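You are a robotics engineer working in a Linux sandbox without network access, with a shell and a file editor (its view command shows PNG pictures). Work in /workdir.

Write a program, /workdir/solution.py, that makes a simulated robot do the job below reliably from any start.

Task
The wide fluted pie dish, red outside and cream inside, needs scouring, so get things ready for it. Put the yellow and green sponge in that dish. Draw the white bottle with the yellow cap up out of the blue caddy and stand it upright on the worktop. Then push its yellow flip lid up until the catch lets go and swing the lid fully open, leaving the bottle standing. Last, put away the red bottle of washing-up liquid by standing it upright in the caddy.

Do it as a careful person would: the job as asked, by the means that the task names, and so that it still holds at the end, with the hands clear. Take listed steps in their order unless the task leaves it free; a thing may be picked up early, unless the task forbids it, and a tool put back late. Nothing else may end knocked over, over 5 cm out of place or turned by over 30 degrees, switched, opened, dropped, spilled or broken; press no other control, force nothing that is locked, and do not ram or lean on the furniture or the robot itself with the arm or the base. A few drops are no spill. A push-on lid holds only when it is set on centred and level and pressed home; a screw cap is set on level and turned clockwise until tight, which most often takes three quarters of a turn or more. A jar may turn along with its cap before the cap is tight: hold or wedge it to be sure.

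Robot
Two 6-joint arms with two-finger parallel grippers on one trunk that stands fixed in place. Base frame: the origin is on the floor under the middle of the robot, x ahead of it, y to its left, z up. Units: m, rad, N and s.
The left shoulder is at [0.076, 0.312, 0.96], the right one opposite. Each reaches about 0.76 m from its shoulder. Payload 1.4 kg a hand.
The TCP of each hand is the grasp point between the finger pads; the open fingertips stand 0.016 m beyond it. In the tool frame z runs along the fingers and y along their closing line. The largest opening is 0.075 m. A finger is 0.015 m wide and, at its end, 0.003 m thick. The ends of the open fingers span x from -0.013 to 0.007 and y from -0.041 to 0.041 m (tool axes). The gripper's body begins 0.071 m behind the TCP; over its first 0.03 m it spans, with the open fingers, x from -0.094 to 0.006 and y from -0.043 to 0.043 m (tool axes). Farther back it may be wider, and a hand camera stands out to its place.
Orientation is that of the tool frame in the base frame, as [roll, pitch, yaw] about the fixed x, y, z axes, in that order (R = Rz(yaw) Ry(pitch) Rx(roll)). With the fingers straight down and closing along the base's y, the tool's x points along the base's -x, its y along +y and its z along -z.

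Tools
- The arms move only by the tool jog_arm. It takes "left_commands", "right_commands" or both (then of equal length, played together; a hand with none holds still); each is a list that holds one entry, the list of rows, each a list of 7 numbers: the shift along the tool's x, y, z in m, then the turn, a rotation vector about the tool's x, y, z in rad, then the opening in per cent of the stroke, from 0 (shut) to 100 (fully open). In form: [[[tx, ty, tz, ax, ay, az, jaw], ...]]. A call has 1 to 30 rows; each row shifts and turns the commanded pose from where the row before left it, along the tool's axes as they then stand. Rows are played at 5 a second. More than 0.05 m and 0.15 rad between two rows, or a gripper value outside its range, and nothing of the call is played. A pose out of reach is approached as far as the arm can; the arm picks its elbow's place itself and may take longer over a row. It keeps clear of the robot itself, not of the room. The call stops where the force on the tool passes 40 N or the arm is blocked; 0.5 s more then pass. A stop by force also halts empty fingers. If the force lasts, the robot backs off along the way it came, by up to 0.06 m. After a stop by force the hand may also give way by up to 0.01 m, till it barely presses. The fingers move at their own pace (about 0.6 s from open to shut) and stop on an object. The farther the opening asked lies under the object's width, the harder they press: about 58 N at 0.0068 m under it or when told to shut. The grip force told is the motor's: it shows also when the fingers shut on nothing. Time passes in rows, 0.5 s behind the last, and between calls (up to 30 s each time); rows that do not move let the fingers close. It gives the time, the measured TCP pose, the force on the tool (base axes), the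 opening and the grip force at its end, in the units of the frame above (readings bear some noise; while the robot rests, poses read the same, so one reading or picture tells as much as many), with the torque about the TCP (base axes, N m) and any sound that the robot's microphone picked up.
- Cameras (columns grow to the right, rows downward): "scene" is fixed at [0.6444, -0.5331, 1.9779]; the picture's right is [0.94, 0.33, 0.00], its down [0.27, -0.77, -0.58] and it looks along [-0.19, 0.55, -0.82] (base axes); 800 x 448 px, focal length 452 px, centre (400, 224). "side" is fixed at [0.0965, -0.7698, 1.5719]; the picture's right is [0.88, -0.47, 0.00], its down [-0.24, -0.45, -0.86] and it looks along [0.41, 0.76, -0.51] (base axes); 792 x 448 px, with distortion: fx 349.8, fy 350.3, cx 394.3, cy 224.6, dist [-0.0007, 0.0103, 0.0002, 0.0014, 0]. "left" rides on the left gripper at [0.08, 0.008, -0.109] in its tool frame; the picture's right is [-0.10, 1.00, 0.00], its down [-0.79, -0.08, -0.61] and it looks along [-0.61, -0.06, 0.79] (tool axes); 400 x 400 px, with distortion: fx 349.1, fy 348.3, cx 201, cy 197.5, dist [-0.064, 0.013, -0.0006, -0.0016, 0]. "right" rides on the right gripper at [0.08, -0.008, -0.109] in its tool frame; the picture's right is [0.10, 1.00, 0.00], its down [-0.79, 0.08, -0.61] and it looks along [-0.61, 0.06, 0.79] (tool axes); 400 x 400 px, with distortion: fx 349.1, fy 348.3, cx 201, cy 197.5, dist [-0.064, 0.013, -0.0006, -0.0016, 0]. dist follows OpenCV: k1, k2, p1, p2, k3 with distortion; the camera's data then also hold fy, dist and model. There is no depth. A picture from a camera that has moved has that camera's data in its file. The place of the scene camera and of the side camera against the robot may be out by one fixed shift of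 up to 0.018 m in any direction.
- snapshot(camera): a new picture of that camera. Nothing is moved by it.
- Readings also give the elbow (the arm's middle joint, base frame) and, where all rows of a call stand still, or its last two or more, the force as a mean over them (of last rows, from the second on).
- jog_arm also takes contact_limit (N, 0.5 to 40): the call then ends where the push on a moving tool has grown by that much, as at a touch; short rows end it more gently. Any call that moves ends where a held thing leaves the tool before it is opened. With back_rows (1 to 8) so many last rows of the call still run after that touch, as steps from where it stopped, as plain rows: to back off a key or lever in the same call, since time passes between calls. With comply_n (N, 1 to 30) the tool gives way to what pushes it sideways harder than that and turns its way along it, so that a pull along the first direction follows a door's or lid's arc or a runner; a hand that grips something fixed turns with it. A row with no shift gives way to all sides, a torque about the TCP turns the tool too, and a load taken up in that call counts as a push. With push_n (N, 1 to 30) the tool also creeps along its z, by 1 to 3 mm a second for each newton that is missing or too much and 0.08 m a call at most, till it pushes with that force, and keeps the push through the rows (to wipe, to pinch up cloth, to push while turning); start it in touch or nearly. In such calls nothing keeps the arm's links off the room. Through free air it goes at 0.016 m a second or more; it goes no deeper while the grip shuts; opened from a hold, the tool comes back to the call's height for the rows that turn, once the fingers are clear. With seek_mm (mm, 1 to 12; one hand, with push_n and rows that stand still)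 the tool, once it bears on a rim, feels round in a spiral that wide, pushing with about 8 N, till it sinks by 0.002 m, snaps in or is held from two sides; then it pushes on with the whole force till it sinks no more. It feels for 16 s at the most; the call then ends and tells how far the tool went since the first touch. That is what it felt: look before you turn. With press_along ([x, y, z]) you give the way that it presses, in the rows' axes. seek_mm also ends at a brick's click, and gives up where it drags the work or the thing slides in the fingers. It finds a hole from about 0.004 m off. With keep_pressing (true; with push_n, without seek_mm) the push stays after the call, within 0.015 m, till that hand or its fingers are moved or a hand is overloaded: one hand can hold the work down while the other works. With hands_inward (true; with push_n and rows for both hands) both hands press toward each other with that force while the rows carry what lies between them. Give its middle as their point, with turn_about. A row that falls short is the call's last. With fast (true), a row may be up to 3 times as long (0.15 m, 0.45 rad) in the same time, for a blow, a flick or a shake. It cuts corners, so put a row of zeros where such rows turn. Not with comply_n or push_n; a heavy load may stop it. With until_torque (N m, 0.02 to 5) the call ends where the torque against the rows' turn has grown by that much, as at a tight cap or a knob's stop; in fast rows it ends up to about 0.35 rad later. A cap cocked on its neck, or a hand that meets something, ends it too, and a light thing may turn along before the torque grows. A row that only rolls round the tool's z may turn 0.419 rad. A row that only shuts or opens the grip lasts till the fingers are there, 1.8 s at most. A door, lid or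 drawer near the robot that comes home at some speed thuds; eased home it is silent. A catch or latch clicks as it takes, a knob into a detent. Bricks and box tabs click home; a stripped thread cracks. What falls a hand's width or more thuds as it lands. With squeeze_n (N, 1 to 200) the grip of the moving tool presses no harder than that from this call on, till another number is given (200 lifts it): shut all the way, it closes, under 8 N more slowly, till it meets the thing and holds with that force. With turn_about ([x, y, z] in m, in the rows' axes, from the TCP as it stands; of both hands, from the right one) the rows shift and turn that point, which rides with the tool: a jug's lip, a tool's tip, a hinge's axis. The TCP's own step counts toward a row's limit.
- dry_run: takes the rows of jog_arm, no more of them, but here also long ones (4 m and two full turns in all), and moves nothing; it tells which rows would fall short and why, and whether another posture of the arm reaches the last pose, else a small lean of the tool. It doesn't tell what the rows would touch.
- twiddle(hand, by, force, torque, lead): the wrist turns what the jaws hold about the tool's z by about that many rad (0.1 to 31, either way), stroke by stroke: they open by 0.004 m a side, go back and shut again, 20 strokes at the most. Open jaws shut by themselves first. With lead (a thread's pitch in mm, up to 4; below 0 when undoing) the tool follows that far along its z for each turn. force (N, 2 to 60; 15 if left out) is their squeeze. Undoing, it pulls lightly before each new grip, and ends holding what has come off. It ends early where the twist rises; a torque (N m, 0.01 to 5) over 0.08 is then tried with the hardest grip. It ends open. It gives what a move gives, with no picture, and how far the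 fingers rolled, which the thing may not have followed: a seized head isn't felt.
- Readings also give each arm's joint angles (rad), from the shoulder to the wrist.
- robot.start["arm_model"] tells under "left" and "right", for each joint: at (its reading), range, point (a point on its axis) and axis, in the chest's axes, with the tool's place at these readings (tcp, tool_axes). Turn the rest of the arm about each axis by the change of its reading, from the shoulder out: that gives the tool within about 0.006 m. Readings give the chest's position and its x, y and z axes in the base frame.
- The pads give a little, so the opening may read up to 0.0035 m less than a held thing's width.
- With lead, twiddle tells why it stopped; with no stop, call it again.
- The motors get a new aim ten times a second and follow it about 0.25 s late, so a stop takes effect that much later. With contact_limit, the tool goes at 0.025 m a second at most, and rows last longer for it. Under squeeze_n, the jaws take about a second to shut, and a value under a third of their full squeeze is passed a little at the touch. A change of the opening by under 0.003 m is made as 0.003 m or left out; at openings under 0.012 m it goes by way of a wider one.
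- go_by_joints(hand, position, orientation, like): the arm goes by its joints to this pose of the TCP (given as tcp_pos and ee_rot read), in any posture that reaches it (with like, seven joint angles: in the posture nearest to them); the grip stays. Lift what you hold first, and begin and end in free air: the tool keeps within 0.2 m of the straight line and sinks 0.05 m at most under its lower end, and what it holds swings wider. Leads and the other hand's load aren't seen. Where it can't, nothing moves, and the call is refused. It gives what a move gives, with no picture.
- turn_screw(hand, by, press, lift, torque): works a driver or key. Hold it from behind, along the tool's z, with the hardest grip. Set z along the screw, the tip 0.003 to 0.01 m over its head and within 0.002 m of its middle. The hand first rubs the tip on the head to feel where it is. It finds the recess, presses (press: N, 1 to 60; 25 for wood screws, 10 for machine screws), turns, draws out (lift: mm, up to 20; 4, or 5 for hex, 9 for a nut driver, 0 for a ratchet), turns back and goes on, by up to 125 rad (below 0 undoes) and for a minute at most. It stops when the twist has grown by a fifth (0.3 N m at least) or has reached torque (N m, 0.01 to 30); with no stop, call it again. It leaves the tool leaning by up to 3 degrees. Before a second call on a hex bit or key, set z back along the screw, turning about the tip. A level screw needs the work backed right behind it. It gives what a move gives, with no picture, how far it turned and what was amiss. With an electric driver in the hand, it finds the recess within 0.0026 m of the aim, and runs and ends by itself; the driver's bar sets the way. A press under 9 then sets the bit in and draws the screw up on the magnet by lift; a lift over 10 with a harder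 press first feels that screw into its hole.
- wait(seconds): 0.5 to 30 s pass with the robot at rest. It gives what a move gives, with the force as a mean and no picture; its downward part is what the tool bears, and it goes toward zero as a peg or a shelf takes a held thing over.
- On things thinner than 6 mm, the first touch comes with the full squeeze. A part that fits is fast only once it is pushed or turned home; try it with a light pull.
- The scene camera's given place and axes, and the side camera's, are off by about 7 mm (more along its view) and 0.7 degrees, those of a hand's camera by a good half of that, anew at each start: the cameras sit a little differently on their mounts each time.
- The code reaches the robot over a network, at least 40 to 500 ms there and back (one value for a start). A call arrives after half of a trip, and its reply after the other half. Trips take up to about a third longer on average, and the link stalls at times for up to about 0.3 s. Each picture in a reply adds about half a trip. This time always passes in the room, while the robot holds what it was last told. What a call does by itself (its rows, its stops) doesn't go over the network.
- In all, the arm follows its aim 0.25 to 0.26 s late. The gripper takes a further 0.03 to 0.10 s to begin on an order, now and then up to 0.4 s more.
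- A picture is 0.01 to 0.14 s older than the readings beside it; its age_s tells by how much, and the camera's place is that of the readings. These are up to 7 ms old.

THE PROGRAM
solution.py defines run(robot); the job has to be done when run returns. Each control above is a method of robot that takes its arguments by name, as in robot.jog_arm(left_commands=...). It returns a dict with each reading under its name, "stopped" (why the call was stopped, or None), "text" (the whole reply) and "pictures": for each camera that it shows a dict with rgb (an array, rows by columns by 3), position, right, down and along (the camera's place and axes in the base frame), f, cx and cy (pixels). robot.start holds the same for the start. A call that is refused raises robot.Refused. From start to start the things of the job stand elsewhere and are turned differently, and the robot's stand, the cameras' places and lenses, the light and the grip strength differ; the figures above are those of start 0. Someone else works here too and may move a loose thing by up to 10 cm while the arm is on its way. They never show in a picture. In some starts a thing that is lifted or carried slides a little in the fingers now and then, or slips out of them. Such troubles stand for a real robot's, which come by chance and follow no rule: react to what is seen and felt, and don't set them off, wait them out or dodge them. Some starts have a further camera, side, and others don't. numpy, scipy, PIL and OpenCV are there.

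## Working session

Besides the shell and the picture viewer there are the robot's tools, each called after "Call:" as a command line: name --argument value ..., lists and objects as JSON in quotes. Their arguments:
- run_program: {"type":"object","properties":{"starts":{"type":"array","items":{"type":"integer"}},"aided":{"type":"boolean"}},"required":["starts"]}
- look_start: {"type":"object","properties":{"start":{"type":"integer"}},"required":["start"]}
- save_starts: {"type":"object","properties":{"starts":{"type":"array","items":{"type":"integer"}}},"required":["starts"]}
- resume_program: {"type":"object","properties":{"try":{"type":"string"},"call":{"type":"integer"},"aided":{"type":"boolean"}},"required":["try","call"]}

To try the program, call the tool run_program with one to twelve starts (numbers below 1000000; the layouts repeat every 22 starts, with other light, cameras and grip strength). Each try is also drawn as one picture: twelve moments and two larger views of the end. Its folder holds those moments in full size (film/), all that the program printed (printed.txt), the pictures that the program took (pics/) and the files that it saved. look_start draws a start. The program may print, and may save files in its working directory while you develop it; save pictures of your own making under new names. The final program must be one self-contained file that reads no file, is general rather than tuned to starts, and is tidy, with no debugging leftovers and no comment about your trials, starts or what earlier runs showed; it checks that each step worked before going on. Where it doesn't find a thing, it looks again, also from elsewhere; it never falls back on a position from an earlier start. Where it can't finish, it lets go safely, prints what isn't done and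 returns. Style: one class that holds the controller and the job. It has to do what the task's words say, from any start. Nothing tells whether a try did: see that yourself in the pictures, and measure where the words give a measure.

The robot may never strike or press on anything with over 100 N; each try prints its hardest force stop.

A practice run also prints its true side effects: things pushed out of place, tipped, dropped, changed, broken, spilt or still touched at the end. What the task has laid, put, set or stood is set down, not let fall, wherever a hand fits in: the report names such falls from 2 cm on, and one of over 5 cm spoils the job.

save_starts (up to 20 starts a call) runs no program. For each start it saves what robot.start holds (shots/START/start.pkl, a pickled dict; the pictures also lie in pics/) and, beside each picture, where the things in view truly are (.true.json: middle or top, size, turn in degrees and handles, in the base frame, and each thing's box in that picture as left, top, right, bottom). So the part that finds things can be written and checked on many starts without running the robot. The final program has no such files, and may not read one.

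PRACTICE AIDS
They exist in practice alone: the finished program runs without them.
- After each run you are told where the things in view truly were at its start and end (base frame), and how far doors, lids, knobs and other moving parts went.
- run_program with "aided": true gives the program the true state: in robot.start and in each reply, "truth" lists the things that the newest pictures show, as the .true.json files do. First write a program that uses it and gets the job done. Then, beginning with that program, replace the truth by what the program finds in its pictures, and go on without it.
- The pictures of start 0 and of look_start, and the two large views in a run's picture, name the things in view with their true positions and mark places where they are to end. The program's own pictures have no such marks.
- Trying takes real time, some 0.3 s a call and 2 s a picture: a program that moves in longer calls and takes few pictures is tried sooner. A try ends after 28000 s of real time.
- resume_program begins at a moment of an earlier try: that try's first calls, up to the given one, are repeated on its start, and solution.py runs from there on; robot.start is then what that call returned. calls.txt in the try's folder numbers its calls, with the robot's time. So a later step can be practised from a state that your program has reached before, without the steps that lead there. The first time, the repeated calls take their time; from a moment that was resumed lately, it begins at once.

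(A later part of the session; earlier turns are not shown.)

```bash
cd /workdir && sed -n 1021,1290p solution.py
```

```text
        states = {other: state for other, state in self.things.items() if other not in self.unsure}
        states.update({arm.holds: self.held_state(hand) for hand, arm in self.arms.items() if arm.holds})
        depth = distance(self.things[name], view.position) if name in BOTTLES and name in self.things else np.inf
        for other, state in states.items():
            behind = distance(state, view.position) > depth
            if other != name and (other in BOTTLES and not behind or wholly and other != 'caddy'):
                for block in self.thing(other).blocks:
                    hide(view, placed(state, around(block, view.error)))
        return view

    def recognise(self, view, name, finder, tilts):
        """A thing's state and tilt in a picture, or None. If it doesn't show where it was, it is sought farther off,
        at each of these tilts."""
        guess, rest = self.things.get(name), self.screened(view, name, name in BOTTLES)
        if guess is None:
            found = [(finder(rest, self.thing(name), np.array([EDGE + 0.27, -0.05, TOP, -np.pi / 2, 0, 0]), 0.65), 0)]
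        else:
            found = [(finder(view, self.thing(name), guess, 0.12), self.tilts[name])]
            if found[0][0] is None or distance(found[0][0], guess) > 0.03:
                found.append((finder(view, self.thing(name), guess, 0.02), self.tilts[name]))
                found += [(finder(rest, posture(name, tilt, self.lid), guess, 0.26), tilt) for tilt in tilts]
        rated = [(coverage(view, posture(name, tilt, self.lid).shape, state) * (0.8 if tilt else 1), state, tilt)
                 for state, tilt in found if state is not None]
        return best(rated)[1:] if rated else None

    def survey(self, at_rest=False):
        """Look for changes with the scene camera. Gives the farthest that anything is off its expected place."""
        view = make_view(self.picture('scene'))
        disc = ring(1, 1, 0, count=12) @ view.axes
        for hand, arm in self.arms.items():
            for centre, radius in zip(*arm_balls(hand, self.joints(hand), self.gap(hand))):
                hide(view, centre - arm.offset + (radius + 0.008) * disc)
        held = {arm.holds: hand for hand, arm in self.arms.items()}
        names = sorted(BOTTLES, key=lambda name: distance(self.things.get(name, view.position), view.position))
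        return max(self.follow(held[name], view) if name in held else self.check(name, view, at_rest)
                   for name in [*names, 'caddy', 'dish', 'sponge'])

    def check(self, name, view, at_rest):
        """Bring a thing up to date with the scene camera's view, and give how far it has moved. If that shows it as
        before, it stays as it is known, since a hand's camera may have seen it better."""
        view, thing, before = self.screened(view, name), self.thing(name), self.shown.get(name)
        due = at_rest and (name in self.unsure or in_sight(view, thing.shape, self.things[name]) > 0.5)
        found = self.recognise(view, name, find, thing.tilts if due else [])
        if found and (before is None or found[1] != before[1] or has_moved(view, thing, before[0], found[0])):
            way = distance(self.things.get(name, found[0]), found[0])
            self.shown[name], self.things[name], self.tilts[name] = found, found[0].copy(), found[1]
            self.unsure.discard(name)
            return way
        if before and due and not found and is_gone(view, thing.shape, before[0]):
            self.doubt(name)
        return 0.0

    def doubt(self, name):
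        """Take a thing's place as unknown until any camera shows it."""
        self.unsure.add(name)
        self.shown.pop(name, None)

    def follow(self, hand, view):
        """Keep track of the held thing, and give how far off the scene camera shows it. Only the red bottle shows
        well enough in the hand to correct the arm's offset by it, and only across the line of sight."""
        arm, name, state = self.arms[hand], self.arms[hand].holds, self.held_state(hand)
        seen = find(view, self.thing(name), state, 0.05) if name == 'red bottle' else None
        across = unit(np.cross(UP, state[:3] - view.position))
        off = 0.0 if seen is None else np.clip((state - seen)[:3] @ across, -0.02, 0.02)
        arm.offset = arm.offset + off * across
        self.put(name, self.held_state(hand))
        return abs(off)

    def look_for(self, name):
        """Search the worktop for a thing with the hands' cameras, beginning toward where it was."""
        last = self.things.get(name, np.array([EDGE + 0.1, -0.2]))
        looks = [(hand, inward * angle * DEG) for hand, inward in (('right', 1), ('left', -1)) for angle in (0, 25, 50)]
        height, pitch = (0.22, 35 * DEG) if name in BOTTLES else (0.16, 60 * DEG)
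        for hand, heading in sorted(looks, key=lambda look: distance(BASE[look[0]] + 0.45 * level(look[1]), last)):
            self.travel(hand, facing(hand, 0.26, height, pitch, heading))
            view = self.hand_view(hand)
            view.position, view.error = view.position - self.arms[hand].offset, 0.025
            found = self.recognise(self.screened(view, name), name, find_by_hand, THINGS[name].tilts)
            if found:
                self.things[name], self.tilts[name] = found
                self.unsure.discard(name)
            self.park(hand)
            if found:
                return
        self.doubt(name)
        self.vain_searches += 1
        raise RuntimeError(f'the {name} is nowhere to be seen')

    def take_stock(self):
        """With the hands out of the way, find where everything is."""
        self.survey(at_rest=True)
        for name in sorted(self.unsure):
            self.look_for(name)
        for name in ('sponge', *BOTTLES):
            self.put(name, self.things[name])
        if self.border is None:
            self.border = min(state[1] for state in self.things.values()) - 0.14

    def register(self):
        """Tie the scene camera to the arms by a look at a bottle from above, where nothing is in the way."""
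        self.survey(at_rest=True)
        hand, name = ('right', 'red bottle') if 'red bottle' in self.things else ('left', 'white bottle')
        if name in self.unsure:
            self.look_for(name)
        cap = self.things[name][:3] + THINGS[name].height * UP
        heading = np.arctan2(*(cap - BASE[hand])[[1, 0]])
        self.travel(hand, reaching(cap, pointing(heading, 45 * DEG), (-0.02, 0, 0.12)))
        self.sight(hand, name, 0.08)
        self.park(hand)
        self.arms[OTHER[hand]].offset = self.usual_offset = self.arms[hand].offset * [1, 1, 0]

    def sight(self, hand, name, reach, height=None):
        """Look at a thing with a hand's camera and correct that arm's offset by it, as far as that is plausible, and
        the thing's state by the rest. Gives by how much the thing's state has changed for that arm."""
        arm, thing, guess, view = self.arms[hand], self.thing(name), self.known(hand, name), self.hand_view(hand)
        any_lid = name == 'white bottle' and self.lid_pushes > 0
        shapes = [white_bottle(angle) for angle in LID_ANGLES] if any_lid else [thing.shape]
        yaws = thing.yaws if reach > 0.03 and name == 'sponge' else [0]
        state, quality = locate(view, shapes, thing.height, guess, yaws, reach)
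        if quality < 0.14 or np.linalg.norm((state - guess)[:3]) > 1.5 * reach + 0.01:
            self.unsure.add(name)
            raise RuntimeError(f'the {hand} camera does not show the {name} where it should be')
        self.unsure.discard(name)
        if any_lid:
            self.lid = lid_angle(view, state)
        arm.lean = np.r_[state[4:], 0]
        state[:3] += np.cross(arm.lean, UP) * ((height or thing.height) - thing.height)
        arm.offset = arm.offset + (state - guess)[:3]
        if self.usual_offset is not None:
            arm.offset = np.clip(arm.offset, self.usual_offset - DRIFT, self.usual_offset + DRIFT)
        self.things[name] = np.r_[state[:4], 0, 0] - self.shift(hand)
        return (state - guess)[:4]

    # ---- planning; a world maps the things' names to their states, or to stacks of states that they may come to have

    def blocks(self, hand, world, without=None):
        """What an arm has to keep clear of on the worktop."""
        found = [(world[name], block) for name in world if name != without for block in self.thing(name).blocks]
        if self.border is not None:
            found.append((np.array([EDGE + 1, self.border - 1, 0, 0, 0, 0]), [0.97, 1, 0.001, 0.09, 0, 0]))
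        return [(state + self.shift(hand), block) for state, block in found]

    def clearances(self, hand, joints, opening, blocks, weight=0.0, first=0):
        """How clear the arm is of the blocks and, from its first ball on, of the furniture; and of its own limits."""
        centres, radii = arm_balls(hand, joints, opening)
        centres = centres - self.arms[hand].offset * UP
        aims = joints - yielding(hand, joints, -weight * UP) if weight else joints
        return (np.minimum(room(centres, radii, blocks), room(centres[..., first:, :], radii[first:], FURNITURE)),
                np.minimum(0.15 * slack(aims), spare_reach(aims)))

    def margin(self, *arm_and_blocks):
        return np.minimum(*self.clearances(*arm_and_blocks))

    def load_margin(self, hand, thing, poses, blocks):
        return room(carried(poses, thing.hull) - self.arms[hand].offset * UP, 0.0, blocks)

    def handling_margins(self, hand, thing, blocks, pose, laden):
        """Margins of the open hand on its way to or from a pose on a thing, and of poses in which it carries that."""
        empty = np.stack([backed(pose, way) for way in (0, 0.045, 0.1)])
        return [*self.margin(hand, inverse(hand, empty), STROKE, blocks, 0, FINGERS),
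                *self.margin(hand, inverse(hand, laden), thing.width, blocks, thing.weight, FINGERS)]

    def lid_margins(self, world, choice):
        left, right = (world['white bottle'] + self.shift(hand) for hand in ('left', 'right'))
        holds = inverse('left', np.stack([backed(holding(left, choice), way) for way in (0, 0.06, 0.125)]))
        touches = [([0, -0.085, 0.21], 0.0), ([0, -0.02, 0.26], 0.0), lid_arc(0.0), lid_arc(165 * DEG)]
        flips = inverse('right', np.stack([touching(right, choice, *touch) for touch in touches]))
        centres, radii = arm_balls('left', holds[0], STROKE)
        return [*self.margin('left', holds, STROKE, self.blocks('left', world, 'white bottle')),
                *self.margin('right', flips, 0.0, self.blocks('right', world, 'white bottle')),
                *apart(arm_balls('right', flips, 0.0), (centres + (right - left)[..., None, :3], radii))]

    def access(self, world, name):
        """The most room that either hand has to take a bottle, from whichever side."""
        rooms = []
        for hand in BASE:
            choices = mesh(np.arange(-60, 61, 30) * DEG, [0], [0], [0])
            poses = grip_on(self.thing(name), world[name][..., None, :] + self.shift(hand), choices)
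            blocks = [(state[..., None, :], block) for state, block in self.blocks(hand, world, name)]
            rooms.append(self.margin(hand, inverse(hand, poses), STROKE, blocks).max(-1))
        return np.maximum(*rooms)

    def origin(self, hand, world, site):
        """A site's state for one arm. The arm's own readings tell best where the worktop ends."""
        return world[site] + self.shift(hand) if site in world else (self.shift(hand) + TOP) * np.eye(6)[2]

    def rate_legs(self, legs, choices):
        """Margins and dislike of choices for carrying things leg by leg; a leg is (thing, hand, site)."""
        world, sites, margins, dislike = dict(self.things), {}, [], 0
        for (name, hand, site), choice in zip(legs, np.split(choices, len(legs), 1)):
            thing, state = self.thing(name), world[name] + self.shift(hand)
            blocks, grip = self.blocks(hand, world, name), self.arms[hand].grip
            if sites or self.arms[hand].holds != name:
                pose, lift = grip_on(thing, state, choice[:, :4]), SITES[sites.get(name, self.site_of(name))].lift
                laden = np.stack([shifted(pose, part * lift * UP) for part in (0.5, 1)])
                margins += self.handling_margins(hand, thing, blocks, pose, laden)
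                grip = held_as(thing, state, choice[:, :4])
            hover, end = landing(name, site, self.origin(hand, world, site), grip, choice[:, 4:])
            descent = np.linspace(hover, end, 4)
            margins += self.handling_margins(hand, thing, blocks, end @ grip, descent @ grip)
            margins += [*self.load_margin(hand, thing, descent, blocks)]
            world[name], sites[name] = state_of(end) - self.shift(hand), site
            if site == 'worktop':
                margins.append(self.load_margin(hand, thing, end, solid(blocks)) - 0.02)
                if name == 'white bottle':
                    margins += self.lid_margins(world, np.tile(np.mean(LID_CHOICES, 1), (len(choice), 1)))
                    margins.append(self.access(world, 'red bottle') - 0.005)
            _, _, roll, off, x, y, lean, short, _ = choice.T
            dislike = dislike + (roll / 0.35) ** 2 + (off / 0.05) ** 2 + (lean / 0.7) ** 2 + short
            dislike = dislike + {'dish': (x * x + y * y) / 0.06 ** 2, 'caddy': (x / 0.15) ** 2}.get(site, 0)
        return margins, dislike

    def choose(self, rate, bounds):
        """The choice with the most room and the least dislike, with its cost and its least margin."""
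        def cost(choices):
            margins, dislike = rate(choices)
            return crowding(np.array(margins)).sum(0) + dislike

        choice, least = minimise(cost, bounds, self.random, rounds=2 * len(bounds) + 4)
        return SimpleNamespace(choice=choice, cost=least, margin=np.min(rate(choice[None])[0]))

    def plan(self, *legs):
        """The best choice for these legs: for each, the grip as in grip_on, then the place as in landing."""
        bounds = [bound for name, _, site in legs
                  for bound in [HEADINGS, *THINGS[name].grips, *SITES[site].bounds, HEADINGS]]
        plan = self.choose(lambda choices: self.rate_legs(legs, choices), bounds)
        plan.legs = legs
        return plan

    def best_plan(self, name, site, aside=()):
        """Plan to bring a thing to a site: straight, or else after setting it or another thing down elsewhere."""
        plans = [self.plan((name, hand, site)) for hand in BASE]
        if max(plan.margin for plan in plans) < 0.012:
            plans += [self.plan((first, hand, 'worktop'), (name, then, site))
                      for first in (name, *aside) for hand in BASE for then in BASE]
        plan = min(plans, key=lambda plan: plan.cost + 0.7 * len(plan.legs))
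        if plan.margin < 0:
            raise RuntimeError(f'there is no room to move the {name}')
        return plan

    # ---- handling

    def close_in(self, hand, name, pose_on, near=0.045, height=None):
        """Bring the open hand to a pose on a thing, which pose_on gives from its state, looking again on the way."""
        arm = self.arms[hand]

        def wanted():
            pose = pose_on(self.known(hand, name))
            ahead = unit(np.cross(pose[:3, 1], UP))
            return frame(pose[:3, 3], turn(ahead * (arm.lean @ ahead)) @ pose[:3, :3])

        arm.lean = np.zeros(3)
        self.travel(hand, backed(wanted(), near + 0.05))
        if self.survey() > 0.025:
            raise RuntimeError('something has been moved')
        change = self.sight(hand, name, 0.06, height)
        if np.linalg.norm(change[:2]) > 0.06 or abs(change[3]) > 25 * DEG:
            raise RuntimeError(f'the {name} is not as it was expected')
        for _ in range(4):
            self.line(hand, backed(wanted(), near))
            self.sight(hand, name, 0.025, height)
            off = (np.linalg.inv(backed(wanted(), near)) @ self.pose(hand))[:3, 3]
            if np.linalg.norm(off) < 0.008 and abs(off[1]) < 0.0025:
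                break
        self.line(hand, wanted(), 0.012, np.zeros(3))
        if np.linalg.norm(self.miss(hand)[:2]) > 0.012:
            raise RuntimeError(f'the {hand} hand does not get to the {name}')

    def shut_on(self, hand, name, width, squeeze):
        self.doubt(name)
```

```bash
cd /workdir && sed -n 1291,1531p solution.py
```

```text
        self.jaws(hand, 0, squeeze)
        if abs(self.gap(hand) - width) > 0.3 * width:
            raise RuntimeError(f'the {hand} hand has missed the {name}')

    def pick_up(self, plan):
        name, hand, _ = plan.legs[0]
        arm, thing, choice = self.arms[hand], self.thing(name), plan.choice[:4]
        if name == 'sponge':
            choice[0] = nearest(choice[0], self.things[name][3])
        self.close_in(hand, name, lambda state: grip_on(thing, state, choice))
        self.shut_on(hand, name, thing.width, thing.squeeze)
        start, state = self.target(hand), self.known(hand, name)
        arm.holds, arm.grip = name, held_as(thing, state, choice) @ np.linalg.inv(grip_on(thing, state, choice)) @ start
        arm.spot = carried(np.linalg.inv(arm.grip), thing.middle * UP[None])[0]
        self.bear(hand, thing.weight)
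        self.line(hand, shifted(start, 0.025 * UP), 0.005, -thing.weight * UP)
        self.learn(hand)
        self.line(hand, shifted(start, SITES[self.site_of(name)].lift * UP), 0.015)

    def set_down(self, legs):
        """Carry what is held to the first leg's site and stand it there."""
        name, hand, site = legs[0]
        arm = self.arms[hand]
        self.survey()
        for _ in range(3):
            plan = self.plan(*legs)
            if plan.margin < -0.003:
                raise RuntimeError(f'there is no room to set the {name} down')
            hover, end = landing(name, site, self.origin(hand, self.things, site), arm.grip, plan.choice[4:9])
            self.travel(hand, hover @ arm.grip)
            if self.survey() < 0.008:
                break
        self.settle(hand, 0.004)
        for pose in straight(hover, end, 6)[[1, 4]]:
            self.line(hand, pose @ arm.grip, 0.012, arm.force)
            if self.miss(hand)[2] > 0.025:
                self.line(hand, hover @ arm.grip, 0.015, arm.force)
                raise RuntimeError(f'the {name} has met something on its way down')
        self.lower(hand, end @ arm.grip)
        self.let_go(hand)

    def lower(self, hand, pose):
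        """Ease the hand down to a pose and a little beyond, and hand the load over to what it has met."""
        self.line(hand, shifted(pose, -0.015 * UP), 0.006, 0.6 * self.arms[hand].force)
        self.line(hand, shifted(self.target(hand), self.miss(hand) * UP), 0.006, np.zeros(3))

    def let_go(self, hand):
        """Open the hand, draw it back, look whether what it had has stayed there, and park it."""
        arm, name, had = self.arms[hand], self.arms[hand].holds, self.grips(hand)
        if name:
            self.put(name, self.held_state(hand))
        arm.holds = arm.grip = None
        self.bear(hand, 0.0)
        self.jaws(hand, STROKE)
        if 'sponge' in self.things and np.linalg.norm(self.pose(hand)[:3, 3] - self.known(hand, 'sponge')[:3]) < 0.055:
            self.attempt(self.leave_sponge, hand)
        elif self.target(hand)[0, 3] > EDGE - 0.04 and self.attempt(self.draw_back, hand) and had:
            self.attempt(self.sight, hand, name, 0.025)
        self.park(hand)

    def draw_back(self, hand):
        """Draw the open hand back along its fingers, as far as there is room."""
        ways = np.linspace(0, 0.09, 7)
        poses = backed(self.target(hand), ways[:, None])
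        margins = self.margin(hand, inverse(hand, poses), STROKE, self.blocks(hand, self.things), 0, FINGERS)
        self.line(hand, poses[np.argmax(np.minimum(margins, 0.02) + 0.1 * ways)], 0.015)

    def leave_sponge(self, hand):
        """The sponge barely fits the open hand and may catch on a fingertip, so the shoulder alone lifts the hand
        straight off it. If it has come along all the same, the hand goes back, centres it and tries again."""
        arm, place = self.arms[hand], self.pose(hand)
        rise = -0.036 / distance(place[:3, 3], BASE[hand]) * np.eye(6)[1]
        for again in (False, True, True):
            if again:
                self.line(hand, place, 0.01, np.zeros(3))
                self.jaws(hand, 0, THINGS['sponge'].squeeze)
                self.jaws(hand, STROKE)
            arm.goal, arm.sense = self.joints(hand), np.zeros(6)
            self.swing(hand, arm.goal + rise, step=0.015)
            self.line(hand, backed(place, 0.07), 0.015)
            if self.attempt(self.sight, hand, 'sponge', 0.012) or not self.sponge_clings(hand):
                return

    def sponge_clings(self, hand):
        """Whether the hand's camera shows the sponge's colours right by a fingertip."""
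        view, near = self.hand_view(hand), FINGERTIP[3] + mesh(*[[-0.007, 0.007]] * 3)
        shown = np.maximum(colour(view, 'green')[1], colour(view, 'yellow')[1]) * view.clear
        tips = [area(view, np.zeros(6), carried(self.pose(hand), points)) for points in (near, near * MIRROR)]
        return (shown * np.maximum(*tips)).sum() > 100

    def bring(self, name, site, aside=()):
        """Take a thing one leg further on its way to a site."""
        plan = self.best_plan(name, site, aside)
        self.legs = plan.legs
        self.pick_up(plan)
        self.set_down(plan.legs)

    # ---- the flip lid

    def lid_is_open(self):
        """Whether the lid has been swung to its stop and shows there. The more often the stop has been felt, the
        more of a difference is put down to the picture."""
        return self.lid_swings > 0 and self.lid > max(155 - 10 * self.lid_swings, 125) * DEG

    def open_lid(self):
        """Hold the white bottle with the left hand, and pop its lid and swing it open with the right fingertips."""
        name = 'white bottle'
        plan = self.choose(lambda choices: (self.lid_margins(self.things, choices), lid_dislike(choices)), LID_CHOICES)
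        if plan.margin < 0.003:
            return self.bring(name, 'worktop', ['red bottle'])

        def touch(*point_and_pitch):
            self.things[name][3] = np.arctan2(-self.pose('left')[0, 1], self.pose('left')[1, 1])
            return touching(self.known('right', name), plan.choice, *point_and_pitch)

        self.close_in('left', name, lambda state: holding(state, plan.choice), 0.075, plan.choice[0])
        self.shut_on('left', name, 0.046, THINGS[name].squeeze)
        self.jaws('right', 0)
        self.arms['right'].spot = np.array(NAIL)
        self.travel('right', touch([0, -0.085, 0.21]))
        self.sight('right', name, 0.05)
        for _ in range(5):
            if self.lid_is_open():
                break
            if self.lid < 15 * DEG:
                self.pop_lid(touch)
            else:
                self.swing_lid(touch)
            self.line('right', touch([0, -0.055, 0.21]))
            self.sight('right', name, 0.012)
        self.line('right', touch([0, -0.085, 0.22]))
        self.park('right')
        self.jaws('right', STROKE)
        self.let_go('left')

    def pop_lid(self, touch):
        """Set the fingertips against the collar under the tab and push up, harder and harder, until they come free."""
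        for _ in range(3):
            self.line('right', touch([0, -0.033, 0.199]), 0.012)
            self.settle('right', 0.002)
            if np.linalg.norm(self.sight('right', 'white bottle', 0.012)[:3]) < 0.004:
                break
        arm, ahead, push = self.arms['right'], self.target('right')[:3, 2], 12 if self.lid_pushes else 9.5
        self.line('right', touch([0, -0.019, 0.199]), 0.005, -1.5 * ahead)
        self.lid_pushes += 1
        goals = [inverse('right', touch([0, -0.018, 0.204]))] * 20
        self.attempt(self.play, 'right', goals, -push * UP - (1.5 + 0.2 * push) * ahead)
        arm.goal, arm.force = self.joints('right'), np.zeros(3)
        self.line('right', shifted(self.pose('right'), -0.035 * ahead), force=np.zeros(3))

    def swing_lid(self, touch):
        """Reach under the raised lid and follow its arc until its stop holds the fingers back."""
        angles = np.linspace(np.clip(self.lid - 25 * DEG, 8 * DEG, 25 * DEG), 165 * DEG, 18)
        point, pitch = lid_arc(angles[0])
        self.line('right', touch(point - [0, 0.012, 0], pitch), 0.01)
        self.play('right', [inverse('right', touch(*lid_arc(angle))) for angle in angles], np.zeros(3))
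        for angle in (178 * DEG, 191 * DEG):
            if self.miss('right')[2] < 0.009:
                self.line('right', touch(*lid_arc(angle)), force=np.zeros(3))
        self.lid_swings += 1
        self.line('right', touch([0, 0.01, 0.255], 25 * DEG), 0.012)
        self.line('right', touch([0, -0.04, 0.24]))

    # ---- the job

    def get_ready(self):
        calibrated = {hand: self.calibrate(hand, self.robot.start['pictures'][hand]) for hand in BASE}
        for hand in BASE:
            self.line(hand, frame([EDGE - 0.09, self.pose(hand)[1, 3], 1.0], pointing(0.0, 80 * DEG)))
            if not calibrated[hand]:
                self.swing(hand, inverse(hand, facing(hand)), inverse(hand, facing(hand, 0.26, 0.34, -10 * DEG)))
                self.calibrate(hand, self.picture(hand))
            self.swing(hand, inverse(hand, facing(hand)))

    def steps_left(self):
        """The steps that are not known to be done, each with its action."""
        sure = set(THINGS) - self.unsure if len(self.things) == len(THINGS) else ()
        sites = {name: self.site_of(name) for name in sure}
        steps = [
            ('put the sponge in the dish', lambda: self.bring('sponge', 'dish', ['red bottle']),
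             sites.get('sponge') == 'dish' and distance(self.things['sponge'], self.things['dish']) < 0.065),
            ('stand the white bottle on the worktop', lambda: self.bring('white bottle', 'worktop', ['red bottle']),
             sites.get('white bottle') == 'worktop'),
            ('open the flip lid', self.open_lid, self.lid_is_open()),
            ('stand the red bottle in the caddy', lambda: self.bring('red bottle', 'caddy'),
             sites.get('red bottle') == 'caddy')]
        return [(text, action) for text, action, done in steps if not done]

    def work(self):
        """See how things stand and do the first step that is left, until none is."""
        if self.usual_offset is None:
            self.register()
        self.take_stock()
        for _ in range(10):
            steps = self.steps_left()
            if not steps:
                return
            text, action = steps[0]
            print('Next:', text)
            action()
            self.take_stock()

    def recover(self, failures):
        """After a mishap, draw back the empty hands and set down what is still held: where it was to go; if that
        fails, anywhere on the worktop; and if that fails too, right where it is."""
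        for hand in ('right', 'left'):
            if not self.grips(hand):
                self.relax(hand)
                self.forget(hand)
                self.let_go(hand)
        for hand, arm in self.arms.items():
            if arm.holds and failures < 3:
                self.attempt(self.line, hand, shifted(self.target(hand), 0.02 * UP))
                self.set_down([(arm.holds, hand, 'worktop')] if failures else self.legs)
            elif arm.holds:
                height = (self.target(hand) @ np.linalg.inv(arm.grip))[2, 3] - arm.offset[2] - TOP
                self.attempt(self.lower, hand, shifted(self.target(hand), -height * UP))
                self.let_go(hand)

    def attempt(self, action, *arguments):
        """Run an action; tells if it went through."""
        try:
            action(*arguments)
        except Exception as trouble:
            print('Trouble:', trouble)
            return False
        return True

    def run(self):
        self.attempt(self.get_ready)
        for _ in range(15):
            if self.attempt(self.work):
                break
            if not any(self.attempt(self.recover, count) for count in range(5)) or self.vain_searches > 2:
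                break
        steps = [text for text, _ in self.steps_left()]
        print('Not done: ' + '; '.join(steps) if steps else 'The job is done.')


def run(robot):
    Job(robot).run()
```

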